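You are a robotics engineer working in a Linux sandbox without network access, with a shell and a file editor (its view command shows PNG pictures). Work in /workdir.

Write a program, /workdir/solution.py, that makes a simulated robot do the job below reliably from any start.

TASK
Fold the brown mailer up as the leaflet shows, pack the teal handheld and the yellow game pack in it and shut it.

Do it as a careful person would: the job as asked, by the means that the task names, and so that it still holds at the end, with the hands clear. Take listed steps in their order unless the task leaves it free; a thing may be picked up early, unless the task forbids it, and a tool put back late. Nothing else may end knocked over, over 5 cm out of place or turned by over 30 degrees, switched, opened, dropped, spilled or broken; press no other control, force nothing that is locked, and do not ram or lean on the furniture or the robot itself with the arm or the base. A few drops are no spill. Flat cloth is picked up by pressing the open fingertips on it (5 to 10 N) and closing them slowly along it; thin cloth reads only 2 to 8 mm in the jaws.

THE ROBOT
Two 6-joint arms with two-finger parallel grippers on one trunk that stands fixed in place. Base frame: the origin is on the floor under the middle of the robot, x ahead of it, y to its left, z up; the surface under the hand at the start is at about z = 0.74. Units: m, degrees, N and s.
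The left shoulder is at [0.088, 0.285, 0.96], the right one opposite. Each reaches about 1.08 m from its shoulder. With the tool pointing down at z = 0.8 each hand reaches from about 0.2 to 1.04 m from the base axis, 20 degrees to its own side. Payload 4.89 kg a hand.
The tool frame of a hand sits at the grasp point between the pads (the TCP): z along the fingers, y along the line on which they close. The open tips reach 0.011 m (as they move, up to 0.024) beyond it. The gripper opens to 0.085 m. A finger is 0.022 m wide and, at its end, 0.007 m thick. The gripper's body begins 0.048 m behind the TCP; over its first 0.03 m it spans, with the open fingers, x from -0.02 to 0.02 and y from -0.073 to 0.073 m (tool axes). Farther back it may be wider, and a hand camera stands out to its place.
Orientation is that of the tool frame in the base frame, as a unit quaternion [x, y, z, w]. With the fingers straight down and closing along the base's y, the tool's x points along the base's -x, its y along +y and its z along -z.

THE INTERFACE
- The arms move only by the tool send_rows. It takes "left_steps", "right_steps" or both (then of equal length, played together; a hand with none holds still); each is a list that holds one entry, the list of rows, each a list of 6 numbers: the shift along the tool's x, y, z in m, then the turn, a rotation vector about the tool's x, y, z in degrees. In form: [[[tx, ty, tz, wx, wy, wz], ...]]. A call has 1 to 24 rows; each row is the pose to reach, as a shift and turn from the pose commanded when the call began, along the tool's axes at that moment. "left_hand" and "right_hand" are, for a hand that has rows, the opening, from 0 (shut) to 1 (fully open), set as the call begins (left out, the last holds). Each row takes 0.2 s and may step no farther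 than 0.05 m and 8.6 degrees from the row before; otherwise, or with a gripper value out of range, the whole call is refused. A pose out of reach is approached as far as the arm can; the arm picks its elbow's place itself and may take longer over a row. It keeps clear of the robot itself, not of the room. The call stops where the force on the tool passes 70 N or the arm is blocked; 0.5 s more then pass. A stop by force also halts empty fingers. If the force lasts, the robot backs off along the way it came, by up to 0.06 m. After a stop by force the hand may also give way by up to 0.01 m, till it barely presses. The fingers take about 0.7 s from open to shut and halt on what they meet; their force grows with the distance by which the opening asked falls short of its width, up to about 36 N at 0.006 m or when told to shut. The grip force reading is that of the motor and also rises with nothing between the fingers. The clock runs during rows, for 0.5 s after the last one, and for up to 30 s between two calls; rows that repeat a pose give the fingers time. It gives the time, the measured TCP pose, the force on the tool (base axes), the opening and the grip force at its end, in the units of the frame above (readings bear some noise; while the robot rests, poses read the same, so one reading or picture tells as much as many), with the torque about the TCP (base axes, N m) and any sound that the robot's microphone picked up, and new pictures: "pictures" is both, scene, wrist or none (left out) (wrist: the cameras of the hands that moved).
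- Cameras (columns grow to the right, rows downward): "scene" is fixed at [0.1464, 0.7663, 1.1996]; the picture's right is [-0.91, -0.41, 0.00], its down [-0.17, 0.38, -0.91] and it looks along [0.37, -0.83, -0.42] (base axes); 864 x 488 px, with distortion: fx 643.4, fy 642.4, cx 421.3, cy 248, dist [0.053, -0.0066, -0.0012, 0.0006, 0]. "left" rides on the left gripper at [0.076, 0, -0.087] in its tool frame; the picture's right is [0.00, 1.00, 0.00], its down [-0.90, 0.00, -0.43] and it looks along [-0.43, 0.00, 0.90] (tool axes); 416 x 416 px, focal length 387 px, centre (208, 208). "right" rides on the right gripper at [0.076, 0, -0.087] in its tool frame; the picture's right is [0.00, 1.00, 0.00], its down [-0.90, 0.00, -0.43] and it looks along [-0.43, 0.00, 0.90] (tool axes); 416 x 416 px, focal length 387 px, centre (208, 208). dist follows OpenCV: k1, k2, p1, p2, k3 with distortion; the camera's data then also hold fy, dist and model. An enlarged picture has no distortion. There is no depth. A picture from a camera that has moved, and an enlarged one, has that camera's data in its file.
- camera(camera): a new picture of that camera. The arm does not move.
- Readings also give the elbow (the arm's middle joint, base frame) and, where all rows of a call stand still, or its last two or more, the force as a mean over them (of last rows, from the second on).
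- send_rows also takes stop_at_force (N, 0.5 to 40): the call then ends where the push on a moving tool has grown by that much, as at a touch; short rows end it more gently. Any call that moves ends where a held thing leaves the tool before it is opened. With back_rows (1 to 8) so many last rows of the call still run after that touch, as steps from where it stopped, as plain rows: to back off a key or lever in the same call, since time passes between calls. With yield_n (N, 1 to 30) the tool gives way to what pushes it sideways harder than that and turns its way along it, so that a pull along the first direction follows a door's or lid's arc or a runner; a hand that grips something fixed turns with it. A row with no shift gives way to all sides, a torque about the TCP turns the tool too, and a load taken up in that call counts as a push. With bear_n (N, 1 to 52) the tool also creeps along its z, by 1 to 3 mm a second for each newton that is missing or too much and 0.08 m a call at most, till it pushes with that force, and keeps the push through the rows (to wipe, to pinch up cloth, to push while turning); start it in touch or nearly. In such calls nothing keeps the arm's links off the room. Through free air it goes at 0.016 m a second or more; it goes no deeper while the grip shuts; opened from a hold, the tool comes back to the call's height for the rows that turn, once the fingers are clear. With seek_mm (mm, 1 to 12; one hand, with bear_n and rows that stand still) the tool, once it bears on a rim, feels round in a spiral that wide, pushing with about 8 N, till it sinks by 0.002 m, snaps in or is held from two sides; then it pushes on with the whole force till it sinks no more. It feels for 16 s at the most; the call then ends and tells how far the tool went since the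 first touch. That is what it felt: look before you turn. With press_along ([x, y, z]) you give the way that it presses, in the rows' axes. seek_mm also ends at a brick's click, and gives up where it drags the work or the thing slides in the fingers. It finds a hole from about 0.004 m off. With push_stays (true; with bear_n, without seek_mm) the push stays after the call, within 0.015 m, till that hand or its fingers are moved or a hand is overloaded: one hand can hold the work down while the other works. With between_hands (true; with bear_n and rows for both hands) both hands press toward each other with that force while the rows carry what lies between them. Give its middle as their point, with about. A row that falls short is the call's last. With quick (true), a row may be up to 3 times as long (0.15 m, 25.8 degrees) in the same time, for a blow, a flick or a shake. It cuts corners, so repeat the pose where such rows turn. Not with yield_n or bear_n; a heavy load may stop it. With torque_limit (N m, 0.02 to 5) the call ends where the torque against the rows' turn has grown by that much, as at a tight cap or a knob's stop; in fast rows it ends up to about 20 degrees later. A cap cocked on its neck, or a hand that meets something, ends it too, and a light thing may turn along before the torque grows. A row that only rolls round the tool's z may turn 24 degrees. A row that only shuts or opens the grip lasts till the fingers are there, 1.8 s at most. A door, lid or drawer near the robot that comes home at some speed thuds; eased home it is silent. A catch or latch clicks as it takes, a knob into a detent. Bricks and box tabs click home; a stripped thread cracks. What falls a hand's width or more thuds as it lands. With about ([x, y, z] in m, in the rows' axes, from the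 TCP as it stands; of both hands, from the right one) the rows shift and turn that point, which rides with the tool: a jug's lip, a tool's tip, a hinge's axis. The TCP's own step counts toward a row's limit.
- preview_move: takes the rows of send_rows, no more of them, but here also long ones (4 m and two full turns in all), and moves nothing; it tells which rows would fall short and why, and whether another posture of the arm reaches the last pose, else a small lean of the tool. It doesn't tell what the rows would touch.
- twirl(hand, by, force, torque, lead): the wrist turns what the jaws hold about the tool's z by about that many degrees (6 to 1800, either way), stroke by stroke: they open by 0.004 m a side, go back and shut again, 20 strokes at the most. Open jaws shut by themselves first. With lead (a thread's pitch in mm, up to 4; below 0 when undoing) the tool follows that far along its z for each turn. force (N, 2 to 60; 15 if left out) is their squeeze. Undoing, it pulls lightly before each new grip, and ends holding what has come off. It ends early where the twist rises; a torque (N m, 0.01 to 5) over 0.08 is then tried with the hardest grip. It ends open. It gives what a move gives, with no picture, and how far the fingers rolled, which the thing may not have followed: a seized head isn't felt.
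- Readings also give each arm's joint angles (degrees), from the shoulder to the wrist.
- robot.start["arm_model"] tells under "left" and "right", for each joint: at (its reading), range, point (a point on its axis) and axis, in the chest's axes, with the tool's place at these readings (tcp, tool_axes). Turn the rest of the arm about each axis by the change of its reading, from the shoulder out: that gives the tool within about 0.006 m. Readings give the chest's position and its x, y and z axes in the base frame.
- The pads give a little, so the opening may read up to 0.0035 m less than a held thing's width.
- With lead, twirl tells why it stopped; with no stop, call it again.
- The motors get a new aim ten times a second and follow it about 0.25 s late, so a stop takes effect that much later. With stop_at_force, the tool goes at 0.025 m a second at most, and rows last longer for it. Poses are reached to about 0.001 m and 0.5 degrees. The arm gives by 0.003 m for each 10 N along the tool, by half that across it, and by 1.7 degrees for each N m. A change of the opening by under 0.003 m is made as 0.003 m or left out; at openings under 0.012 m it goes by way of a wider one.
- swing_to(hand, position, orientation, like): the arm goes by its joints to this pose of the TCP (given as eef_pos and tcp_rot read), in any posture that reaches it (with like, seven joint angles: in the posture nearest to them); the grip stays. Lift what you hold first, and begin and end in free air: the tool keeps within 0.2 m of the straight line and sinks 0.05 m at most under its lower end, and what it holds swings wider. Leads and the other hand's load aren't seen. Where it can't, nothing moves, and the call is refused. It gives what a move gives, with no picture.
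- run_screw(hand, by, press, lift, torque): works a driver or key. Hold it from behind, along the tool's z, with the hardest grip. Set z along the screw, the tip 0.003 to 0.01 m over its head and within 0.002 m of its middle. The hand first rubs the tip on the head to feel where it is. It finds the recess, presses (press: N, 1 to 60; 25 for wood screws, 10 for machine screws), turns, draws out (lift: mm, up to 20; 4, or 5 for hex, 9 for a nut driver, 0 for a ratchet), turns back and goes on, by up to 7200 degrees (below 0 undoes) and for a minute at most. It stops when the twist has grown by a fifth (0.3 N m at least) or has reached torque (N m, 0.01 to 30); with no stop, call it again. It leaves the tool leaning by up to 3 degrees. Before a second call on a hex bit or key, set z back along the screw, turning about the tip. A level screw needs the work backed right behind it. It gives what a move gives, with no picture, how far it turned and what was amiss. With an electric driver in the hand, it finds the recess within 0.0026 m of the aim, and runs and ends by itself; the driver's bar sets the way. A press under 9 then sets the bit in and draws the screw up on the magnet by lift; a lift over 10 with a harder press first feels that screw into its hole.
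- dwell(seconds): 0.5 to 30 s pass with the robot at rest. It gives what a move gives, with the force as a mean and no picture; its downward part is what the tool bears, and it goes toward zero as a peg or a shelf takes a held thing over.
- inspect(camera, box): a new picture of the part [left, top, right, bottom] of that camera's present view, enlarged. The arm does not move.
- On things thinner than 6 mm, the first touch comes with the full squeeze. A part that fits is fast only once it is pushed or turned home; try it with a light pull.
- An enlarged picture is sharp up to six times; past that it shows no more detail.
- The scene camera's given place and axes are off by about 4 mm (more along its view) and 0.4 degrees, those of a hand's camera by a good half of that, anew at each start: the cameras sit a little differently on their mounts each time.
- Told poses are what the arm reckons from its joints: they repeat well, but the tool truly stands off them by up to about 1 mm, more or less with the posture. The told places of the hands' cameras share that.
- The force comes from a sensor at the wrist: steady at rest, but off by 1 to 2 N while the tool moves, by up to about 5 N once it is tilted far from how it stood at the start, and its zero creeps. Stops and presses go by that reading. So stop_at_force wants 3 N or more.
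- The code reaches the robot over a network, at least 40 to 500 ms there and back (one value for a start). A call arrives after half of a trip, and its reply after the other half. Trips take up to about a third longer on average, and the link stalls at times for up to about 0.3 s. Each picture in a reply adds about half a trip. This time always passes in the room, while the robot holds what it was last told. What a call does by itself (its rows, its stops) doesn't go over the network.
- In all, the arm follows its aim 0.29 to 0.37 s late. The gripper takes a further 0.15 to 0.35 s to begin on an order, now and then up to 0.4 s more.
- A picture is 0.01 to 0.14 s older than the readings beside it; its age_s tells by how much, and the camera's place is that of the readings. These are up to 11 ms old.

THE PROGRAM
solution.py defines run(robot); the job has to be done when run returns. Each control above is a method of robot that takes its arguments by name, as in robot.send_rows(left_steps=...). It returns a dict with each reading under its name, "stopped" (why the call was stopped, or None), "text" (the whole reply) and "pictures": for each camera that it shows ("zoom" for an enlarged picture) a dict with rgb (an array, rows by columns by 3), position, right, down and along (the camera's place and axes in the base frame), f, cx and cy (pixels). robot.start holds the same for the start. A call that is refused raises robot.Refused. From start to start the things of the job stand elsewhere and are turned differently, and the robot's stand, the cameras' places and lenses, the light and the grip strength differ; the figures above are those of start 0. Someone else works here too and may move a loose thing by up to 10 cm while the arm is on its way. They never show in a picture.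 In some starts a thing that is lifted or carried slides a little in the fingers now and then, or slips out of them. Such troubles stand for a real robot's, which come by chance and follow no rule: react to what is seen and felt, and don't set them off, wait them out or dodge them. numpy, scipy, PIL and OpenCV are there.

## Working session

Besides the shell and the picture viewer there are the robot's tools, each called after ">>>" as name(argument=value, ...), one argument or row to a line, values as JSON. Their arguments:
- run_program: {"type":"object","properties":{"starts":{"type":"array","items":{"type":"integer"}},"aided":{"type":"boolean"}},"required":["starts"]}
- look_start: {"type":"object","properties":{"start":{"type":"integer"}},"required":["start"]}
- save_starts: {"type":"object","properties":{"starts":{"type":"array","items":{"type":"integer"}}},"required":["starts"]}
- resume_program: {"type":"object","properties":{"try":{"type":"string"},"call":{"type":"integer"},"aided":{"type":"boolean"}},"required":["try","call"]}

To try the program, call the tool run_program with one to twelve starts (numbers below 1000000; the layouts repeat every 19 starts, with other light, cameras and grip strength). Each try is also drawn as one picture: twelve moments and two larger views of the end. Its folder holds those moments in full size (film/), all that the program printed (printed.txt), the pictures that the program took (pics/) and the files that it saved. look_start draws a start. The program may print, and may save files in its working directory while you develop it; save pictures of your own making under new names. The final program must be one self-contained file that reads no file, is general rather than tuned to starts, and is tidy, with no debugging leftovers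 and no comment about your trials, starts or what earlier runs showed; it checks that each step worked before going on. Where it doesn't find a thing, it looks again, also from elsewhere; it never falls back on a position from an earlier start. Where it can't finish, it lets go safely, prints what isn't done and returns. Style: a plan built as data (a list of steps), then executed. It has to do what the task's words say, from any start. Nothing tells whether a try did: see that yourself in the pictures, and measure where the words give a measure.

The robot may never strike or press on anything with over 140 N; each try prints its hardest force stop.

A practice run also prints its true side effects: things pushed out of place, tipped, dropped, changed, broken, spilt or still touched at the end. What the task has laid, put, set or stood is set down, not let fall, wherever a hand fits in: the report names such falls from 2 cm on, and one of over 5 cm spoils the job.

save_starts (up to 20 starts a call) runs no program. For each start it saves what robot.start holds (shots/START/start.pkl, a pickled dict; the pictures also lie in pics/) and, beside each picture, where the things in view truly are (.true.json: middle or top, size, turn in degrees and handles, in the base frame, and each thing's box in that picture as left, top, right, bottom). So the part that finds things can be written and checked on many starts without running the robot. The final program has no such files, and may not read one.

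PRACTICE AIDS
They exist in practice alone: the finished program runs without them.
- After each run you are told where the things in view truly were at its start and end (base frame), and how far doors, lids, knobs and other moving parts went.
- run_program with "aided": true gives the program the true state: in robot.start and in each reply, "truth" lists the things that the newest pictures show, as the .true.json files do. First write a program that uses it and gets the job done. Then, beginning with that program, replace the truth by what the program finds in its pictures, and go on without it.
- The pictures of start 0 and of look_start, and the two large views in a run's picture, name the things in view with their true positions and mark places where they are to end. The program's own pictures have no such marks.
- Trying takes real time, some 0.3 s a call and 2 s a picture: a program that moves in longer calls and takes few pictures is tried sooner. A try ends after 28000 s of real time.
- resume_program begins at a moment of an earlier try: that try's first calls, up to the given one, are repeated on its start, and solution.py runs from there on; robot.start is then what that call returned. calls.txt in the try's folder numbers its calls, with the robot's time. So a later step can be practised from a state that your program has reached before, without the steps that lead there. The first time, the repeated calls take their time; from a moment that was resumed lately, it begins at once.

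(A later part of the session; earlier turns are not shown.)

```bash
cd /workdir; wc -l src/*.py; cat src/10_geometry.py src/20_vision.py
```

```text
  179 src/10_geometry.py
  212 src/20_vision.py
  170 src/30_hands.py
  182 src/40_job.py
  305 src/50_folding.py
   91 src/60_packing.py
  122 src/70_plan.py
 1261 total
"""Folds the brown mailer as its leaflet shows, packs the handheld and the game pack in it and shuts it.

Lengths are in mm, angles in degrees and forces in N. The mailer's own frame has its origin on the table under
the middle of the floor panel, u to the right as seen from the front wall, v toward the lid and z up.
A side is -1 for left and +1 for right. One hand holds the mailer down while the other folds it.
"""
from dataclasses import dataclass, field
from functools import partial
from itertools import product
from operator import itemgetter
from typing import Callable, Optional

import cv2
import numpy as np
from scipy.ndimage import map_coordinates
from scipy.spatial.transform import Rotation

LEFT, RIGHT = -1, 1
SIDE_NAME = {LEFT: "left", RIGHT: "right"}
U, V, UP = np.eye(3)
TABLE = 740.0


class Trouble(Exception):
    """Something did not go as it should; the step can be tried again."""


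# ---------------------------------------------------------------------------------------------- geometry

def sin(angle):
    return np.sin(np.radians(angle))


def cos(angle):
    return np.cos(np.radians(angle))


def bearing(x, y):
    return np.degrees(np.arctan2(y, x))


def wrap(angle, period=360):
    return (angle + period / 2) % period - period / 2


def unit(vector):
    return np.asarray(vector, float) / np.linalg.norm(vector)


def turn(axis, angle):
    return cv2.Rodrigues(np.asarray(axis, float) * np.radians(angle))[0]


def axes(z, x):
    """The axes whose z is as given and whose x is as near as can be to the one given."""
    z = unit(z)
    x = unit(x - z * np.dot(x, z))
    return np.column_stack([x, np.cross(z, x), z])


def frame(position, rotation=np.eye(3)):
    result = np.eye(4)
    result[:3, :3], result[:3, 3] = rotation, position
    return result


def on_table(state):
    """The frame of a thing that lies at state's x, y and yaw."""
    return frame((state["x"], state["y"], TABLE + state.get("z", 0)), turn(UP, state["yaw"]))


def carry(transform, points):
    return np.asarray(points, float) @ transform[:3, :3].T + transform[:3, 3]


def turn_between(start, end):
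    return Rotation.from_matrix(start[:3, :3].T @ end[:3, :3]).as_rotvec(degrees=True)


def distance(start, end):
    """The shift and the turn from one frame to another."""
    return np.linalg.norm(end[:3, 3] - start[:3, 3]), np.linalg.norm(turn_between(start, end))


def blend(start, end, share):
    return frame(start[:3, 3] + (end[:3, 3] - start[:3, 3]) * share,
                 start[:3, :3] @ turn(turn_between(start, end), share))


def rectangle(u0, u1, v0, v1):
    return [(u0, v0), (u1, v0), (u1, v1), (u0, v1)]


def prism(outline, bottom, top):
    return np.array([(u, v, z) for z in (bottom, top) for u, v in outline])


# ---------------------------------------------------------------------------------------------- the things

CARD = 2.7              # thickness of the board; the creases lie in its middle plane
HALF = CARD / 2
WALL_V = 56.4           # creases of the front and back walls
WALL = 59.0             # height of these walls
LID = 109.5
FLAP = 52.6
WING_U = 84.5           # creases of the lid's wings
EAR_U = 92.5            # creases of the ears
SIDE_U = 95.9           # creases of the outer side walls
RIDGE_U = 158.0         # middle of the strip that becomes a side wall's ridge
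TAB_U = 218.3           # free edge of an inner side wall
RIDGE_TOP = 61.6
LID_HINGE = np.array([0, WALL_V, HALF + WALL])


def blank():
    """The mailer's panels as laid flat: name -> (parent, point on the crease, its axis, outline)."""
    lid_v = WALL_V + WALL
    flap_v = lid_v + LID
    flap = [(80.7, flap_v), (80.7, 256.5), (79.1, 264.5), (74.5, 271.3), (67.7, 275.9), (59.7, flap_v + FLAP)]
    ear = [(EAR_U, 59.3), (140.5, 59.3), (144, 63), (144, 97), (119, 111), (EAR_U, 113.5)]
    wing = [(WING_U, 118), (92, 119), (100, 122), (110, 130), (120, 141), (134.3, 163), (134.3, 199.5), (WING_U, 218)]
    inner = [(161.7, -53.6), (TAB_U, -50.6), (TAB_U, 50.6), (161.7, 53.6)]
    panels = {
        "floor": (None, None, None, rectangle(-SIDE_U, SIDE_U, -WALL_V, WALL_V)),
        "front": ("floor", -WALL_V * V, -U, rectangle(-EAR_U, EAR_U, -lid_v, -WALL_V)),
        "back": ("floor", WALL_V * V, U, rectangle(-EAR_U, EAR_U, WALL_V, lid_v)),
        "lid": ("back", lid_v * V, U, rectangle(-WING_U, WING_U, lid_v, flap_v)),
        "flap": ("lid", flap_v * V, U, flap + [(-u, v) for u, v in flap[::-1]]),
    }
    for side, name in SIDE_NAME.items():
        for part, parent, crease, outline in (
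                ("front ear", "front", EAR_U, [(u, -v) for u, v in ear]),
                ("back ear", "back", EAR_U, ear),
                ("wing", "lid", WING_U, wing),
                ("outer", "floor", SIDE_U, rectangle(SIDE_U, 154.8, -58, 58)),
                ("ridge", f"{name} outer", 154.8, rectangle(154.8, 161.7, -53.8, 53.8)),
                ("inner", f"{name} ridge", 161.7, inner)):
            panels[f"{name} {part}"] = (parent, side * crease * U, -side * V, [(side * u, v) for u, v in outline])
    return panels


class Mailer:
    """Its state holds x, y, yaw and the angle of each panel's crease."""
    name, colour = "mailer", "brown"
    panels = blank()
    slabs = {name: prism(panel[3], -HALF, HALF) for name, panel in panels.items()}
    flat = {name: 0.0 for name in panels if name != "floor"}

    def solids(self, state):
        frames = {"floor": on_table(state) @ frame(HALF * UP)}
        for name in self.flat:
            parent, point, axis, _ = self.panels[name]
            fold = turn(axis, state[name])
            frames[name] = frames[parent] @ frame(point - fold @ point, fold)
        return [carry(frames[name], slab) for name, slab in self.slabs.items()]


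@dataclass(frozen=True)
class Item:
    """A flat block with rounded corners. Its state holds x, y, z and the yaw of its length."""
    name: str
    colour: str
    length: float
    width: float
    height: float
    rounding: float

    def solids(self, state):
        half = np.array([self.length, self.width]) / 2 - self.rounding
        outline = [half * np.sign([cos(corner), sin(corner)]) + self.rounding * np.array([cos(angle), sin(angle)])
                   for corner in (45, 135, 225, 315) for angle in (corner - 45, corner, corner + 45)]
        return [carry(on_table(state), prism(outline, 1, self.height - 1))]


MAILER = Mailer()
HANDHELD = Item("handheld", "teal", 120, 52, 18, 8)
GAME_PACK = Item("game pack", "yellow", 52, 42, 17, 2)


# ---------------------------------------------------------------------------------------------- seeing

COLOURS = {"brown": (12, 39.5, 0.17), "yellow": (39.5, 66, 0.42), "teal": (173, 205, 0.40)}  # hues, least saturation


def silhouette(shapes, size, scale=1.0):
    """A mask of the convex hulls of these sets of pixel positions."""
    mask = np.zeros(size, np.uint8)
    for pixels in shapes:
        corners = np.clip(((pixels + 0.5) * scale - 0.5) * 16, -1e5, 1e5).astype(np.int32)
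        cv2.fillConvexPoly(mask, cv2.convexHull(corners), 1, shift=4)
    return mask


def block(size):
    return np.ones((size, size), np.uint8)


class View:
    """One picture with its camera. mount corrects the camera's told place: a shift and a turn in its own axes."""

    def __init__(self, picture, mount, occluders):
        rgb = picture["rgb"]
        self.focal, self.centre = picture["f"], np.array([picture["cx"], picture["cy"]]) - 0.5
        if "dist" in picture:
            lens = np.array([[self.focal, 0, self.centre[0]], [0, self.focal, self.centre[1]], [0, 0, 1]])
            rgb = cv2.undistort(rgb, lens, np.asarray(picture["dist"], float))
        self.told = frame(1000 * np.asarray(picture["position"]),
                          axes(picture["along"], np.asarray(picture["right"], float)))
        self.mount, self.size, self.known = mount, rgb.shape[:2], {}
        self.rgb = (rgb / self.white(rgb) / 255).astype(np.float32)
        near = [part for part in occluders if (carry(np.linalg.inv(self.camera()), part)[:, 2] > 20).all()]
        self.hidden = cv2.dilate(silhouette([self.project(part) for part in near], self.size), block(9))

    @staticmethod
    def white(rgb):
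        """The colour cast, from the grey parts of the picture."""
        pixels = rgb[::3, ::3].reshape(-1, 3).astype(float)
        high, low = pixels.max(1), pixels.min(1)
        grey = pixels[(high - low < 0.2 * high) & (high > 90) & (high < 252)]
        return np.median(grey / grey.mean(1, keepdims=True), 0) if len(grey) > 200 else np.ones(3)

    def camera(self):
        return self.told @ frame(self.mount[:3], turn(self.mount[3:], 1))

    def project(self, points):
        camera = self.camera()
        local = (points - camera[:3, 3]) @ camera[:3, :3]
        return local[..., :2] / np.maximum(local[..., 2:], 10) * self.focal + self.centre

    def ground(self, pixels, height):
        """Where the rays of these pixels meet the plane at this height over the table."""
        camera = self.camera()
        rays = np.column_stack([(pixels - self.centre) / self.focal, np.ones(len(pixels))]) @ camera[:3, :3].T
        return camera[:2, 3] + rays[:, :2] * (TABLE + height - camera[2, 3]) / np.minimum(rays[:, 2:], -0.05)

    def open_at(self, pixels):
        """Which of these pixels lie in the picture and are not behind the robot."""
        return map_coordinates(self.hidden, np.moveaxis(pixels, -1, 0)[::-1], order=0, cval=1) == 0

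    def area(self, colour):
        """For a colour: its mask, a small map of votes for and against it, and the distance from its edge."""
        if colour not in self.known:
            low, high, least = COLOURS[colour]
            fine = cv2.resize(cv2.GaussianBlur(self.rgb, (0, 0), 0.6), None, fx=2, fy=2, interpolation=cv2.INTER_CUBIC)
            hue, saturation, value = cv2.split(cv2.cvtColor(np.maximum(fine, 0), cv2.COLOR_RGB2HSV))
            mask = ((hue > low) & (hue < high) & (saturation > least) & (value > 0.08)).astype(np.uint8)
            mask = cv2.morphologyEx(cv2.morphologyEx(mask, cv2.MORPH_OPEN, block(3)), cv2.MORPH_CLOSE, block(7))
            if colour != "brown":       # the items bear screens and labels within their colour
                outlines = cv2.findContours(mask, cv2.RETR_EXTERNAL, cv2.CHAIN_APPROX_SIMPLE)[0]
                mask = silhouette([outline[:, 0] for outline in outlines], mask.shape)
            outside, inside = (cv2.distanceTransform(part, cv2.DIST_L2, 5) for part in (1 - mask, mask))
            edge = np.minimum(outside, 200) - np.minimum(inside, 200) + mask - 0.5
            edge = cv2.resize(edge, self.size[::-1], interpolation=cv2.INTER_AREA) / 2
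            votes = np.where(edge < 0, 1.0, -1.0) * (1 - self.hidden)
            if colour == "brown":       # an item may lie in or before the mailer
                votes[self.area("teal")[0] | self.area("yellow")[0]] = 0
            self.known[colour] = edge < 0, cv2.resize(votes, None, fx=0.5, fy=0.5, interpolation=cv2.INTER_AREA), edge
        return self.known[colour]

    def blobs(self, colour):
        """The pixels of each patch of this colour, the largest first."""
        count, labels, stats, _ = cv2.connectedComponentsWithStats(self.area(colour)[0].astype(np.uint8))
        order = sorted(range(1, count), key=lambda label: -stats[label, cv2.CC_STAT_AREA])
        return [np.argwhere(labels == label)[:, ::-1] for label in order[:4] if stats[label, cv2.CC_STAT_AREA] > 40]

    def marks(self, solids):
        """Where thin dark lines lie on the table, apart from these solids: the leaflet's foot, a cloth's folds."""
        grey = cv2.GaussianBlur(self.rgb.min(2), (0, 0), 0.7)
        known = cv2.dilate(silhouette([self.project(solid) for solid in solids], self.size), block(17)) | self.hidden
        dark = (grey < 0.8 * cv2.morphologyEx(grey, cv2.MORPH_CLOSE, block(7))) & (known == 0)
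        _, labels, stats, _ = cv2.connectedComponentsWithStats(dark.astype(np.uint8))
        return self.ground(np.argwhere(dark & (stats[labels, cv2.CC_STAT_AREA] > 15))[:, ::-1], 0)

    def overlap(self, thing, state):
        """Pixels of the thing's colour that it would cover in this state, less those of other colours."""
        votes = self.area(thing.colour)[1]
        return votes[silhouette([self.project(solid) for solid in thing.solids(state)], votes.shape, 0.5) > 0].sum()

    def outline(self, solids):
        """Samples of the visible outline of these solids, each as two corner numbers and a share between them."""
        shapes = [self.project(solid) for solid in solids]
        covered = cv2.morphologyEx(silhouette(shapes, self.size), cv2.MORPH_CLOSE, block(7))
        samples, first = [], 0
        for pixels in shapes:
            hull = cv2.convexHull(pixels.astype(np.float32), returnPoints=False)[:, 0]
            for a, b in zip(hull, np.roll(hull, -1)):
                along = pixels[b] - pixels[a]
                count = min(int(np.linalg.norm(along) / 4), 120)
                if count:
                    shares = (np.arange(count) + 0.5) / count
                    points = pixels[a] + shares[:, None] * along
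                    beside = points + 2.5 * unit((along[1], -along[0]))
                    free = map_coordinates(covered, beside.T[::-1], order=0, cval=1) == 0
                    samples += [(first + a, first + b, share) for share in shares[free & self.open_at(points)]]
            first += len(pixels)
        return np.array(samples).reshape(-1, 3)

    def misfit(self, thing, solids, samples):
        """How many pixels each sample of the outline lies outside the thing's colour."""
        corners, shares = np.vstack(solids)[samples[:, :2].astype(int)], samples[:, 2:]
        pixels = self.project(corners[:, 0] * (1 - shares) + corners[:, 1] * shares)
        return map_coordinates(self.area(thing.colour)[2], pixels.T[::-1], order=1, mode="nearest")

    def agreement(self, thing, state):
        """The share of the thing's outline that the picture bears out."""
        solids = thing.solids(state)
        misfit = self.misfit(thing, solids, self.outline(solids))
        return np.sum(abs(misfit) < 2) / max(len(misfit), 30)


def climb(view, thing, guess, free):
    """Changes the free entries of a guess in ever smaller steps while it fits better. Gives its score and the state.

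    A crease counts as less likely the farther it is from its guess, so one that the outline doesn't show stays put.
    """
    def score(state):
        return view.overlap(thing, state) - sum(abs(state[name] - guess[name]) for name in free if name not in PLACE)

    best, state = score(guess), guess
    for step in (16, 8, 4, 2):
        for _ in range(8):
            before = best
            for name, sign in product(free, (1, -1)):
                trial = {**state, name: state[name] + sign * step * (0.5 if name == "yaw" else 1)}
                best, state = max((best, state), (score(trial), trial), key=itemgetter(0))
            if best == before:
                break
    return best, state


def refine(views, thing, state, free, mounts=()):
    """Fits the free entries of the state, and the given camera mounts, to the outlines in the views."""
    spread = np.array([50 if name in PLACE else 6 for name in free] + [3, 3, 4, 0.3, 0.3, 0.3] * len(mounts))
    change = np.zeros(len(spread))

    def changed(by):
        for number, mount in enumerate(mounts):
            mount[:] = by[len(free) + 6 * number:][:6]
        return {**state, **{name: state[name] + amount for name, amount in zip(free, by)}}

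    def misfits(by):
        solids = thing.solids(changed(by))
        return np.concatenate([view.misfit(thing, solids, part) for view, part in zip(views, samples)])

    for softness in (6, 3, 1.5, 1):
        samples = [view.outline(thing.solids(changed(change))) for view in views]
        for _ in range(3):
            misfit = misfits(change)
            slope = np.column_stack([(misfits(change + nudge) - misfits(change - nudge)) / (2 * nudge.sum())
                                     for nudge in np.diag(np.minimum(spread / 10, 0.3))])
            weighted = slope.T * 0.5 / (1 + (misfit / softness) ** 2) ** 2
            change -= np.linalg.solve(weighted @ slope + np.diag(spread ** -2.0),
                                      weighted @ misfit + change / spread ** 2)
    return changed(change)


PLACE = ["x", "y", "yaw"]


def match(view, thing, guesses, free=()):
    """The best fit that starts from one of these guesses, or None if the picture does not bear it out."""
    if not guesses:
        return None
    free = PLACE + list(free)
    _, state = max((climb(view, thing, guess, free) for guess in guesses), key=itemgetter(0))
    state = refine([view], thing, state, free)
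    return state if view.agreement(thing, state) > 0.55 else None


def search_mailer(view, folds):
    """Looks for the mailer, folded as given, all over the picture."""
    guesses = []
    for pixels, yaw in product(view.blobs("brown")[:2], range(0, 360, 15)):
        state = {**folds, "x": 0, "y": 0, "yaw": yaw}
        middle = np.vstack(MAILER.solids(state)).mean(0)
        state["x"], state["y"] = view.ground(pixels, middle[2] - TABLE).mean(0) - middle[:2]
        guesses.append(state)
    return match(view, MAILER, sorted(guesses, key=partial(view.overlap, MAILER))[-6:])


def search_item(view, item, height=0.0):
    """Looks for an item that lies at this height over the table and is wholly in view, all over the picture."""
    for pixels in view.blobs(item.colour):
        (x, y), sides, yaw = cv2.minAreaRect(view.ground(pixels, height + item.height / 2).astype(np.float32))
        if 0.6 * item.length < max(sides) < item.length + 60 and 0.6 * item.width < min(sides) < item.width + 60:
            state = match(view, item, [{"x": x, "y": y, "z": height, "yaw": yaw + more} for more in (0, 45, 90, 135)])
            if state and view.open_at(view.project(item.solids(state)[0])).all():
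                return state
    return None
```

```bash
cd /workdir; cat src/30_hands.py src/40_job.py
```

```text
# ---------------------------------------------------------------------------------------------- the hands

OPEN = 85.0
PAD = 11.0              # half the width of a finger
FINGER = 5.5            # thickness of a fingertip
CAMERA = np.array([76.0, 0, -87])   # in the tool's frame
CAMERA_TILT = 25.4


def tip_length(opening):
    """How far the fingertips reach beyond the TCP; they swing on links of 57.5 mm."""
    return np.sqrt(57.5 ** 2 - (opening / 2 - 5.7) ** 2) - 33.6


def tool(to_u=0, to_v=0, camera=-V):
    """The axes of a hand that points down and leans by these angles toward u and v, its camera on the given side."""
    return axes(-UP - U * np.tan(np.radians(to_u)) - V * np.tan(np.radians(to_v)), camera)


def tip(point, rotation, opening=0.0, toward=None, depth=0.0):
    """The pose that puts the middle between the fingertips on a point.

    With toward, it is the tip of the finger on that side, this deep behind its pad.
    """
    across = 0 if toward is None else np.sign(toward @ rotation[:, 1]) * (opening / 2 + depth)
    return frame(point - rotation @ (0, across, tip_length(opening)), rotation)


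def tips(points, rotation, opening=0.0):
    return [tip(point, rotation, opening) for point in points]


def girth(direction, rotation):
    """How far the shut fingertips reach from their middle in this direction."""
    return PAD * abs(direction @ rotation[:, 0]) + FINGER * abs(direction @ rotation[:, 1])


def proper(pose):
    """A mirrored pose made right-handed again; the gripper is its own mirror image."""
    return pose @ np.diag([1, np.sign(np.linalg.det(pose)), 1, 1])


class Rig:
    """The robot with its two hands and its newest readings."""

    def __init__(self, robot):
        self.robot, self.readings = robot, dict(robot.start)
        self.hands = {side: Hand(self, side) for side in SIDE_NAME}

    def call(self, control, **arguments):
        try:
            reply = getattr(self.robot, control)(**arguments)
        except self.robot.Refused as refusal:
            raise Trouble(f"the robot refused a move: {refusal}") from refusal
        self.readings.update(reply)
        return reply

    def wait(self, seconds):
        self.call("dwell", seconds=seconds)

    def view(self, camera, mount):
        picture = self.call("camera", camera=camera)["pictures"][camera]
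        return View(picture, mount, [part for hand in self.hands.values() for part in hand.solids()])


class Hand:
    """One arm. The poses and directions that it is given are in the frame `site`.

    That frame may be a mirror image, so that a move written for the right side serves the left side too.
    """

    def __init__(self, rig, side):
        self.rig, self.side, self.name = rig, side, SIDE_NAME[side]
        self.site, self.aim, self.mount = np.eye(4), self.measured(), np.zeros(6)
        self.loaded, self.clicks = False, 0

    def reading(self, what):
        return np.asarray(self.rig.readings[f"{self.name}_{what}"], float)

    def measured(self):
        return frame(1000 * self.reading("eef_pos"), Rotation.from_quat(self.reading("tcp_rot")).as_matrix())

    def in_base(self, pose):
        return proper(self.site @ pose)

    def pose(self):
        """The pose last asked for."""
        return proper(np.linalg.inv(self.site) @ self.aim)

    def fingertips(self):
        return carry(np.linalg.inv(self.site) @ self.measured(), (0, 0, tip_length(self.gap())))

    def gap(self):
        return 1000 * self.reading("finger_gap")

    def support(self):
        """The upward force on the tool."""
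        return self.reading("ft_force")[2]

    def solids(self):
        """Convex parts that cover the gripper, its camera and the wrist."""
        half = self.gap() / 2
        parts = [prism([(48 * cos(angle), 48 * sin(angle)) for angle in range(0, 360, 45)], -300, -60),
                 prism(rectangle(-60, 100, -22, 22), -125, -66)]
        for side in SIDE_NAME:
            end = prism(rectangle(-PAD, PAD, side * half, side * (half + 9)), -10, tip_length(self.gap()))
            parts.append(np.vstack([end, prism(rectangle(-20, 20, side * 8, side * 73), -75, -55)]))
        return [carry(self.measured(), part) for part in parts]

    def view(self):
        return self.rig.view(self.name, self.mount)

    def move(self, *poses, opening=None, stride=40, rest=0, **options):
        """Goes through these poses and stays for some rows. True if it ended at a touch that was asked for."""
        rows, last = [], self.aim
        for pose in [self.in_base(pose) for pose in poses] or [self.aim]:
            shift, angle = distance(last, pose)
            count = max(1, int(np.ceil(max(shift / stride, angle / 7.4))))
            rows += [blend(last, pose, (number + 1) / count) for number in range(count)]
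            last = pose
        rows += [last] * rest
        if opening is not None:
            options[f"{self.name}_hand"] = float(np.clip(opening / OPEN, 0, 1))
        for _ in range(len(rows) + 5):
            stopped = self.play(rows[:24], options)
            if not stopped:
                rows = rows[24:]
                if not rows:
                    return False
            elif "left the tool" in stopped and not self.loaded:    # only card that the fingers brushed
                rows = rows[np.argmin([sum(distance(self.aim, row)) for row in rows[:24]]):]
            elif "stop_at_force" in options and "left the tool" not in stopped:
                return True
            else:
                break
        raise Trouble(stopped)

    def play(self, rows, options):
        """Sends one call's rows and tells why they were stopped, if they were."""
        steps = [[*carry(np.linalg.inv(self.aim), row[:3, 3]) / 1000, *turn_between(self.aim, row)] for row in rows]
        reply = self.rig.call("send_rows", **{f"{self.name}_steps": [np.array(steps).tolist()]}, **options)
        self.clicks += sum(line.count("click") for line in reply["text"].split("\n") if line.startswith("heard"))
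        short = f"{self.name} hand out of reach" in reply["text"]
        self.aim = self.measured() if reply["stopped"] or short else rows[-1]
        if short and not reply["stopped"] and max(distance(self.aim, rows[-1])) > 10:
            raise Trouble(f"the {self.name} hand can't reach so far")
        return reply["stopped"]

    def travel(self, *poses, opening=None):
        """Goes through free air, rolling the way round that the wrist allows, and comes to rest."""
        def roll(pose):
            return wrap(self.side * bearing(-pose[0, 0], -pose[1, 0]) - 20)

        if abs(roll(self.in_base(poses[0])) - roll(self.aim)) > 180:
            poses = (blend(self.pose(), poses[0], 0.5) @ frame(0, turn(UP, 180)), *poses)
        self.move(*poses, opening=opening, rest=1)
        self.aim = self.measured()

    def rise(self, height, **options):
        self.move(frame(height * UP) @ self.pose(), **options)

    def withdraw(self, length, **options):
        self.move(self.pose() @ frame(-length * UP), **options)

    def bear(self, force, way=-UP, rest=5, **options):
        """Creeps this way until it pushes with this force."""
        along = self.aim[:3, :3].T @ self.site[:3, :3] @ way
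        self.move(rest=rest, bear_n=force, press_along=along.tolist(), **options)


# ---------------------------------------------------------------------------------------------- keeping track

# Places of a hand's camera: ahead of, beside and over what it looks at, then the hand's roll and the camera's tilt.
OVERVIEWS = [(-20, 160, 470, 0, 14), (60, 230, 400, 100, 32), (-170, 190, 370, 48, 40)]
MAILER_VIEWS = [(-170, 190, 370, 48, 41), (-40, 250, 380, 85, 38), (-120, 150, 470, 30, 26)]
INTO_MAILER = [(-30, 110, 360, 70, 20), (-25, 20, 370, 45, 8), (-80, -10, 390, 10, 14)]
AROUND = 200.0          # a hand passes the standing lid this far to the side
ITEMS = (HANDHELD, GAME_PACK)


def shift(state, other):
    return np.hypot(state["x"] - other["x"], state["y"] - other["y"])


class Job:
    """Where the things are, as last seen, and which hand holds the mailer how."""

    def __init__(self, robot):
        self.rig = Rig(robot)
        self.hands = self.rig.hands
        self.mailer = {**MAILER.flat, "x": 420, "y": 0, "yaw": -90}     # where to look first: before the robot
        self.items, self.obstacles, self.held = {}, np.zeros((0, 2)), None

    def other(self, hand):
        return self.hands[-hand.side]

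    def attend(self, hand):
        """Gives a hand the mailer's frame, mirrored if need be so that u points to the hand's own side."""
        hand.site = on_table(self.mailer) @ np.diag([-hand.side * np.sign(sin(self.mailer["yaw"]) or 1), 1, 1, 1])

    def stand(self, hand, station, thing=None):
        """Brings a hand's camera to a place from which it sees a thing, the wrist staying clear of the shelf."""
        self.attend(hand)
        u, v, z = hand.fingertips()
        if u < AROUND and v > WALL_V and z < 200:
            hand.move(frame((AROUND - u) * U) @ hand.pose())
        ahead, beside, over, roll, tilt = station
        thing = thing or self.mailer
        rotation = turn(UP, hand.side * roll) @ tool(CAMERA_TILT - tilt, 0, -U)
        eye = (np.clip(thing["x"] + ahead, 200, 540 - max(over - 400, 0)),
               np.clip(thing["y"] - hand.side * beside, -330, 330), TABLE + over)
        hand.site = np.eye(4)
        goal = frame(eye - rotation @ CAMERA, rotation)
        if max(distance(hand.aim, goal)) > 12:
            hand.travel(goal, opening=OPEN)
        self.attend(hand)

    def loose_creases(self):
        """The creases that may change whenever the mailer is handled; a locked side wall holds the back wall."""
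        return ["lid", "flap"] + ([] if any(hand.clicks for hand in self.hands.values()) else ["back"])

    def look(self, hand, outcomes=({},), doubted=()):
        """Finds the mailer anew and tells how far it has moved.

        Its creases have come to the angles of one of the outcomes; the doubted ones are measured.
        """
        guesses = [{**self.mailer, **outcome} for outcome in outcomes]
        free = list(dict.fromkeys([*self.loose_creases(), *doubted]))
        for station in MAILER_VIEWS:
            self.stand(hand, station)
            view = hand.view()
            seen = match(view, MAILER, guesses, free) or search_mailer(view, guesses[0])
            if seen:
                moved = shift(seen, self.mailer) + 2 * abs(wrap(seen["yaw"] - self.mailer["yaw"]))
                self.mailer = seen
                self.attend(hand)
                return moved
        raise Trouble("the mailer can't be made out")

    def note_items(self, views):
        """Takes each item's place from the nearest of the views that shows it."""
        for item in ITEMS:
            sightings = [(np.linalg.norm(view.camera()[:3, 3] - on_table(state)[:3, 3]), state)
                         for view in views for state in [search_item(view, item)] if state]
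            if sightings:
                self.items[item] = min(sightings, key=lambda sighting: sighting[0])[1]

    def free_hands(self):
        return [hand for hand in self.hands.values() if not (self.held and self.held[0] is hand)]

    def scan(self, item):
        """Looks all over the table for an item."""
        for ahead, station, hand in product((0, 150), OVERVIEWS, self.free_hands()):
            self.stand(hand, station, {**self.mailer, "x": self.mailer["x"] + ahead})
            seen = search_item(hand.view(), item)
            self.stand(hand, MAILER_VIEWS[0])
            if seen:
                self.items[item] = seen
                return
        raise Trouble(f"the {item.name} is nowhere to be seen")

    def lies_inside(self, item):
        """Whether the item was last seen lying within the mailer's walls."""
        corners = carry(np.linalg.inv(on_table(self.mailer)), item.solids(self.items[item])[0])
        return (abs(corners[:, :2]) < (86, 59)).all()

    def look_inside(self, hand, item):
        """Looks for an item on the mailer's floor or on the handheld, from several places in case of glare."""
        heights = [CARD] + [CARD + HANDHELD.height] * (item is not HANDHELD)
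        for station in INTO_MAILER:
            self.stand(hand, station)
            view = hand.view()
            sightings = [state for height in heights for state in [search_item(view, item, height)] if state]
            if sightings:
                self.items[item] = max(sightings, key=partial(view.agreement, item))
                if self.lies_inside(item):
                    return True
        self.items.pop(item, None)
        return False

    def place_of(self, item):
        """Where an item lies; one that has been lost from sight is looked for."""
        if item not in self.items:
            hand = self.free_hands()[0]
            if not self.look_inside(hand, item):
                self.stand(hand, MAILER_VIEWS[0])
                self.scan(item)
        return self.items[item]


def survey(job, _):
    """Finds the blank, the items and what else stands about, and corrects the hand cameras' places by the blank."""
    job.mailer = search_mailer(job.rig.view("scene", np.zeros(6)), MAILER.flat) or job.mailer
    views = []
    for hand in job.hands.values():
        hand.mount[:] = 0
        for station in OVERVIEWS:
            job.stand(hand, station)
            views.append(hand.view())
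    seen = match(views[-1], MAILER, [job.mailer]) or search_mailer(views[-1], MAILER.flat)
    if not seen:
        raise Trouble("the blank can't be made out")
    job.mailer = refine(views, MAILER, seen, PLACE, [hand.mount for hand in job.hands.values()])
    if min(view.agreement(MAILER, job.mailer) for view in views) < 0.6:
        raise Trouble("the pictures disagree on where the blank lies")
    job.note_items(views)
    for item in ITEMS:
        if item not in job.items:
            job.scan(item)
    solids = MAILER.solids(job.mailer) + [item.solids(state)[0] for item, state in job.items.items()]
    marks = np.vstack([view.marks(solids) for view in views])
    marks = marks[(marks[:, 0] > job.mailer["x"] - WALL_V) & (abs(marks - (500, 0)).max(1) < 450)]
    job.obstacles = np.unique(np.round(marks / 8), axis=0) * 8


# Strips of table about the mailer, each as its half width and its two ends along v.
FOOTPRINT = [(221, -58, 58), (144, -115, 115)]
ROOM_FOR_FINGERS = [(250, -20, 20), (221, -58, 58), (170, -145, 125), (125, 0, 210)]
ROOM_BEHIND = [(180, 0, 245)]


def clearance(state, points, strips):
    """How far the nearest of these points lies from the strips about a mailer in this state."""
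    u, v = ((points - (state["x"], state["y"])) @ turn(UP, state["yaw"])[:2, :2]).T
    return min(np.max([abs(u) - half, near - v, v - far], 0).min(initial=1000) for half, near, far in strips)


def haul_path(start, goal, count):
    twist = wrap(goal["yaw"] - start["yaw"])
    return [{**start, "x": start["x"] + (goal["x"] - start["x"]) * share, "yaw": start["yaw"] + twist * share,
             "y": start["y"] + (goal["y"] - start["y"]) * share} for share in np.linspace(0, 1, count)]


def choose_place(job):
    """Where to fold: square before the robot, within easy reach, on the table and with room for the hands."""
    start = job.mailer
    corners = [item.solids(state)[0][:, :2] for item, state in job.items.items()]
    edges = np.vstack([part + share * (np.roll(part, 1, 0) - part) for part in corners for share in (0, 0.33, 0.67)])
    everything = np.vstack([edges, job.obstacles])
    nearest = np.vstack(MAILER.solids({**start, **MAILER.flat}))[:, 0].min() + 120     # the floor stays on the table

    def cost(goal):
        room = min(clearance(goal, everything, ROOM_FOR_FINGERS), clearance(goal, job.obstacles, ROOM_BEHIND))
        sweep = [clearance(state, everything, FOOTPRINT) for state in haul_path(start, goal, 9)]
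        awkward = max(400 - goal["x"], goal["x"] - 470, 0) + max(abs(goal["y"]) - 40, 0) / 2
        return (10 * max(12 - room, 0) + 10 * max(min(sweep[0], 12) - min(sweep), 0)
                + 5 * max(nearest - goal["x"], 0) + awkward + shift(goal, start) / 10)

    places = product(range(350, 510, 10), range(-120, 121, 10))
    return min(({**start, "x": x, "y": y, "yaw": -90} for x, y in places), key=cost)
```

```bash
cd /workdir; cat src/50_folding.py
```

```text
# ---------------------------------------------------------------------------------------------- holding

@dataclass(frozen=True)
class Hold:
    """A way to hold the mailer down, with the fingertips on a point. Given an opening, they clamp a wall."""
    point: tuple
    lean: tuple
    camera: tuple = (0, -1, 0)
    force: float = 40
    way: tuple = (0, 0, -1)
    opening: float = 0

    def poses(self):
        """Well above the mailer, on the line of approach, and about to touch."""
        near = tip(self.point, tool(*self.lean, self.camera))
        hover = near @ frame(-62 * UP)
        return frame((40, -15, 75)) @ hover, hover, near


def take_hold(job, holder, hold):
    """Puts one hand on the mailer while the other watches, and ends with a look at where it now lies."""
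    watcher = job.other(holder)
    if job.held == (holder, hold):
        return
    release(job, stay=job.held is not None and job.held[0] is holder)
    above, hover, near = hold.poses()
    job.stand(watcher, MAILER_VIEWS[0])
    for _ in range(4):
        job.attend(holder)
        holder.travel(above, opening=hold.opening)
        if job.look(watcher) < 15:
            break
    job.attend(holder)
    free = holder.support()
    holder.move(hover, near, stride=25, rest=1)
    if holder.support() - free > 15:
        raise Trouble("the holding hand met something on its way down")
    if hold.opening:
        holder.move(opening=0, rest=3)
    holder.bear(hold.force, hold.way, push_stays=True)
    if holder.support() - free < hold.force / 2 or np.linalg.norm(holder.fingertips() - hold.point) > 14:
        raise Trouble("the holding hand did not come to bear on the mailer")
    job.held = holder, hold
    if job.look(watcher) > 10:
        raise Trouble("the mailer moved as the holding hand came down")


def release(job, stay=False):
    """Takes the holding hand off the mailer and, unless it is to stay, out of the way."""
    if job.held:
        (holder, hold), job.held = job.held, None
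        above, hover, _ = hold.poses()
        holder.rise(12, opening=hold.opening, rest=2 if hold.opening else 0)
        holder.move(hover, above)
        if not stay:
            job.stand(holder, MAILER_VIEWS[0])


# ---------------------------------------------------------------------------------------------- folding

class Crease:
    """A crease through a point. Its panel points out while it lies flat, and up when it is folded by 90 degrees."""

    def __init__(self, point, out, up=UP):
        self.point, self.out, self.up = np.asarray(point, float), out, up

    def along(self, angle):
        return self.out * cos(angle) + self.up * sin(angle)

    def at(self, angle, radius):
        return self.point + radius * self.along(angle)

    def push(self, angle, radius, rotation):
        """The pose in which the shut fingertips touch the panel from behind, at this angle."""
        behind = self.along(angle - 90)
        return tip(self.at(angle, radius) + behind * (HALF + girth(behind, rotation)), rotation)


def lift_edge(hand, crease, length, bite, top, rotation):
    """Lifts a flat panel by its edge: a finger beside it on the table bites in and rises along the edge's arc."""
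    def at(out, height):
        return tip(crease.point + crease.out * (out + girth(crease.out, rotation)) + height * UP, rotation)

    hand.travel(at(length + 6, 90), opening=0)
    free = hand.support()
    hand.move(at(length + 6, 10), rest=1)
    if hand.support() - free > 8:
        raise Trouble("something lies where the finger has to go")
    depth = 2.5
    for _ in range(3):
        hand.move(at(length + 4, -depth), stride=3, rest=2)
        missing = 6 - (hand.support() - free)
        if abs(missing) < 2.5:
            break
        depth += missing / 3.3
    depth = min(depth, 6)
    hand.move(*[at(length - bite * share, -depth) for share in np.linspace(0, 1, 5)],
              *[at(length * cos(angle) - bite * (1 - angle / 95), length * sin(angle) + 0.5 - depth)
                for angle in (1.5, 3, 6, 10, *range(15, top + 1, 5))], rest=6)
    hand.move(at(length + 5, length * sin(top) + 5), at(length, 130))


def lift_lid(job, hand):
    lift_edge(hand, Crease((0, WALL_V + WALL, 0), V), LID + FLAP, 5, 40, tool(camera=-U))


def raise_back(job, hand):
    """A finger slides under the lifted flap and swings lid and back wall up together."""
    rotation, crease = tool(45, 0, -U), Crease((73, WALL_V, -20), V)
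    hand.travel(tip((120, 245, 100), rotation), opening=0)
    hand.move(tip((105, 245, 12), rotation))
    hand.move(tip((73, 245, 11), rotation), stride=10)
    hand.move(*tips([crease.at(angle, 190) for angle in range(12, 91, 6)], rotation))
    job.rig.wait(3)
    hand.move(*tips([crease.at(angle, 190) for angle in range(80, 49, -10)] + [(150, 190, 120), (200, 130, 170)],
                    rotation))


def haul(job, hand):
    """Pinches the flap, bends the back wall further up by it and drags the mailer to where it is to be folded."""
    back, lid, flap = np.cumsum([job.mailer[name] for name in ("back", "lid", "flap")])
    crease = Crease((0, WALL_V, HALF), V)
    edge = crease.at(back, WALL) + LID * crease.along(lid) + FLAP * crease.along(flap)
    rotation = tool(camera=U * hand.side * np.sign(np.linalg.det(hand.site)))
    goal = choose_place(job)
    hand.travel(*tips([edge + (170, -3, 0), edge + (0, -3, 0)], rotation), opening=OPEN)
    hand.move(*tips([edge + (0, -3, -37), crease.at(63, 172.5)], rotation), stride=20)
    hand.move(opening=0, rest=4)
    if not 0.5 < hand.gap() < 12:
        raise Trouble("the fingers missed the flap")
    hand.move(*tips([crease.at(angle, min(166 + angle / 10, 174.5)) for angle in range(65, 101, 5)], rotation))
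    job.rig.wait(3)
    hand.move(*tips([crease.at(angle, 172.5) for angle in range(95, 59, -5)], rotation))
    release(job)
    hand.site, grip = np.eye(4), np.linalg.inv(on_table(job.mailer)) @ hand.aim
    count = 2 + int(max(shift(goal, job.mailer) / 12, abs(wrap(goal["yaw"] - job.mailer["yaw"])) / 4))
    hand.move(*[on_table(state) @ grip for state in haul_path(job.mailer, goal, count)])
    job.mailer = goal
    job.attend(hand)
    hand.move(opening=70, rest=3)
    hand.move(frame(55 * UP) @ hand.pose(), frame((150, 0, 55)) @ hand.pose())


def lift_front(job, hand):
    lift_edge(hand, Crease((22, -WALL_V, 0), -V), WALL, 8, 50, tool())


def fold_back(job, hand):
    """Pushes the back wall far past upright, so that it springs back to stand."""
    rotation, crease = tool(15, 36, U), Crease((0, WALL_V, HALF), V)
    hand.travel(tip((230, 60, 150), tool(camera=U)), tip((200, 165, 70), rotation), opening=0)
    hand.move(*tips([(150, 180, 48), (0, 175, 40), (0, 115, 44)], rotation), stride=30)
    hand.move(*[crease.push(angle, 46, rotation) for angle in range(68, 167, 7)])
    job.rig.wait(6)
    hand.move(*[crease.push(angle, 46, rotation) for angle in range(145, 60, -15)],
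              *tips([(0, 150, 45), (200, 160, 60)], rotation), tip((230, 60, 150), tool(camera=U)))


def fold_front(job, hand):
    """Likewise the front wall. The hand starts steep, to keep its camera above the robot's stand."""
    crease = Crease((22, -WALL_V, HALF), -V)

    def push(angle):
        return crease.push(angle, 46, tool(20, np.interp(angle, (40, 95), (-14, -25))))

    steep = tool(20, -14)
    hand.travel(tip((22, -138, 80), steep), opening=0)
    hand.move(*tips([(22, -135, 8), (22, -105, 9), (22, -93, 16)], steep), *map(push, range(63, 155, 7)))
    job.rig.wait(6)
    hand.move(*map(push, range(130, 60, -15)), *tips([(22, -110, 80), (120, -120, 160)], steep))


def fold_ear(job, hand, end):
    """Swings in the ear of the back wall (end 1) or of the front wall (end -1)."""
    rotation = tool(45, -14) if end > 0 else tool(40)
    crease = Crease((EAR_U, end * 57.5, 22), U, -end * V)
    hand.travel(tip((190, end * 40, 110), rotation), opening=0)
    hand.move(*tips([(190, end * 105, 45), (128, end * 103, 24)], rotation),
              *[crease.push(angle, 34, rotation) for angle in range(-24, 157, 12)])
    job.rig.wait(4)
    hand.move(*[crease.push(angle, 34, rotation) for angle in range(144, 70, -18)],
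              *tips([(150, end * 25, 60), (170, end * 10, 110)], rotation))


def press_ears(job, hand):
    """Folding the ears tips their walls outward, which lifts them into the side wall's way. This sets them upright."""
    hand.travel(tip((EAR_U, 13, 100), tool()), opening=0)
    hand.move(tip((EAR_U, 13, 62), tool()))
    hand.move(*tips([(EAR_U, 13, 55), (EAR_U, 7, 49), (EAR_U, 0, 43.5)], tool()), stride=4, rest=3)
    hand.rise(70)


def lift_side(job, hand):
    lift_edge(hand, Crease((RIDGE_U, 0, 0), U), TAB_U - RIDGE_U, 6, 60, tool())


def roll_side(job, hand):
    """Raises a side wall, rolls its inner wall over the ears between the jaws and presses its tabs home."""
    crease, face = Crease((SIDE_U, 0, 0), U), SIDE_U + HALF

    def astride(v, z, lean, opening):
        return tip((face - opening / 2, v, z), tool(0, lean))

    hand.travel(tip((238, 0, 90), tool(35)), opening=0)
    hand.move(*tips([(238, 0, 40), (223.5, 0, 6), (205.5, 0, 6)], tool(35)))
    hand.move(*tips([crease.at(angle, np.interp(angle, (5, 40), (108, 96))) for angle in range(8, 49, 5)], tool(35)))
    # The upper finger bends the inner wall over, till the lower one has the outer wall upright.
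    hand.move(*[tip(crease.at(angle, radius), tool(lean), 50, toward=-U, depth=FINGER) for angle, radius, lean in
                ((50, 98, 38), (56, 94, 42), (64, 88, 45), (72, 84, 45), (80, 80, 45), (88, 77, 45), (95, 76, 45))],
              opening=50)
    for z, lean, opening in ((33, 45, 50), (32, 37, 43), (30, 29, 36), (26, 21, 30), (21, 13, 25), (18, 5, 20)):
        hand.move(tip((face, 0, z), tool(lean), opening, toward=U), opening=opening, stride=5)
        if hand.gap() > opening + 12:
            raise Trouble("the inner wall is caught on an ear")
    hand.move(astride(5, 22, -10, 20), astride(30, 28, -46, 20), stride=10)     # now the palm lies over the ridge
    hand.move(astride(30, 17, -46, 10), opening=0, stride=3, rest=3)
    for opening in (0, 12.5) * 3:
        hand.bear(52, rest=12, opening=opening)
        if opening and hand.clicks >= 2:
            break
    hand.rise(25)
    hand.rise(70, opening=30)
    if hand.clicks < 2:
        raise Trouble("the tabs have not clicked home")


def lid_angle(job):
    """The lid's angle from upright; it is shut at 90."""
    return job.mailer["lid"] + job.mailer["back"] - 90


def fold_wing(job, hand):
    lid = Crease(LID_HINGE, UP, -V)
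    crease = Crease(lid.at(lid_angle(job), 36) + WING_U * U, U, lid.along(lid_angle(job) + 90))

    def push(angle):
        return crease.push(angle, 33, tool(45, np.interp(angle, (0, 150), (8, -10))))

    hand.travel(tip((200, 40, 130), push(0)[:3, :3]), opening=0)
    hand.move(frame((70, 32, 15)) @ push(0), frame((0, 28, 0)) @ push(0))
    hand.move(*map(push, [*np.linspace(0, 90, 9), *np.linspace(100, 172, 8)]))
    job.rig.wait(4)
    hand.move(*map(push, np.linspace(157, 75, 6)), tip((170, 20, 130), push(90)[:3, :3]))


def fold_flap(job, hand):
    """Pinches the flap and bends it forward while the lid gives way backward."""
    lid, start = Crease(LID_HINGE + 30 * U, UP, -V), lid_angle(job)

    def grip(lid_at, flap_at, aside=0, beyond=17):
        along = lid.along(flap_at)
        return tip(lid.at(lid_at, LID) + beyond * along + aside * U, axes(-along - 0.3 * U, U))

    hand.travel(tip((200, 30, 190), tool(camera=U)), grip(start, 0, 150), opening=70)
    hand.move(grip(start, 0))
    hand.move(opening=0, rest=4)
    if not 0.5 < hand.gap() < 12:
        raise Trouble("the fingers missed the flap")
    hand.move(*[grip(*angles) for angles in np.linspace((start, 0), (-60, 58), 9)[1:]])
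    job.rig.wait(4)
    hand.move(*[grip(*angles) for angles in np.linspace((-60, 58), (-34, 34), 5)[1:]])
    hand.move(opening=40, rest=3)
    hand.move(grip(-34, 34, 20, 80), grip(-34, 34, 120, 80))


def shut_lid(job, hand):
    """Swings the lid forward with one finger while the other curls the flap in behind the front wall."""
    lid = Crease(LID_HINGE + 10 * U, UP, -V)

    def outside(angle, radius):
        return lid.at(angle, radius) + HALF * lid.along(angle - 90)

    def rear_finger(point, lean, opening):
        return tip(point, tool(0, -lean, U), opening, toward=V)

    def behind(angle):
        short = np.interp(angle, (-30, 0), (15, 36))
        return rear_finger(outside(angle, LID - short) + lid.along(-105) * max(0, -short * sin(15 + angle)), -15, OPEN)

    def curl(angle, flap, short, along_flap):
        """The pose and opening with one fingertip on the lid and one on the flap."""
        rear = outside(angle, LID - short)
        front = lid.at(angle, LID) + along_flap * lid.along(angle + flap) + HALF * lid.along(angle + flap - 90)
        span = rear - front
        return rear_finger(rear, bearing(span[1], span[2]), np.linalg.norm(span)), np.linalg.norm(span)

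    start = min(lid_angle(job), 45)
    ready = frame(18 * lid.along(-105)) @ behind(start)
    above = ready @ frame(-75 * UP)
    hand.travel(frame(130 * U) @ above, above, opening=OPEN)
    hand.move(ready)
    hand.move(*map(behind, np.linspace(start, 47, 13)), stride=20)
    for stage in ((47, 60, 36, 47), (48, 65, 36, 44), (49, 72, 36, 42), (50, 82, 35, 41),
                  (51, 92, 35, 40), (52, 102, 34, 39), (53, 111, 33, 38), (54, 119, 32, 38)):
        pose, opening = curl(*stage)
        hand.move(pose, opening=opening)
    hand.move(curl(61, 119, 32, 38)[0], curl(67, 114, 32, 36)[0], stride=4)
    hand.move(*[rear_finger(outside(angle, 78), lean, opening) for angle, lean in
                ((68, 26), (69, 20), (70.5, 14), (72, 8), (73.5, 2), (75, -4))], stride=6)
    release(job)
    hand.move(*[rear_finger(outside(angle, 78), -7, opening) for angle in (80, 85, 89, 92.5)], stride=5)
    job.rig.wait(4)
    hand.rise(60, stride=10)
```

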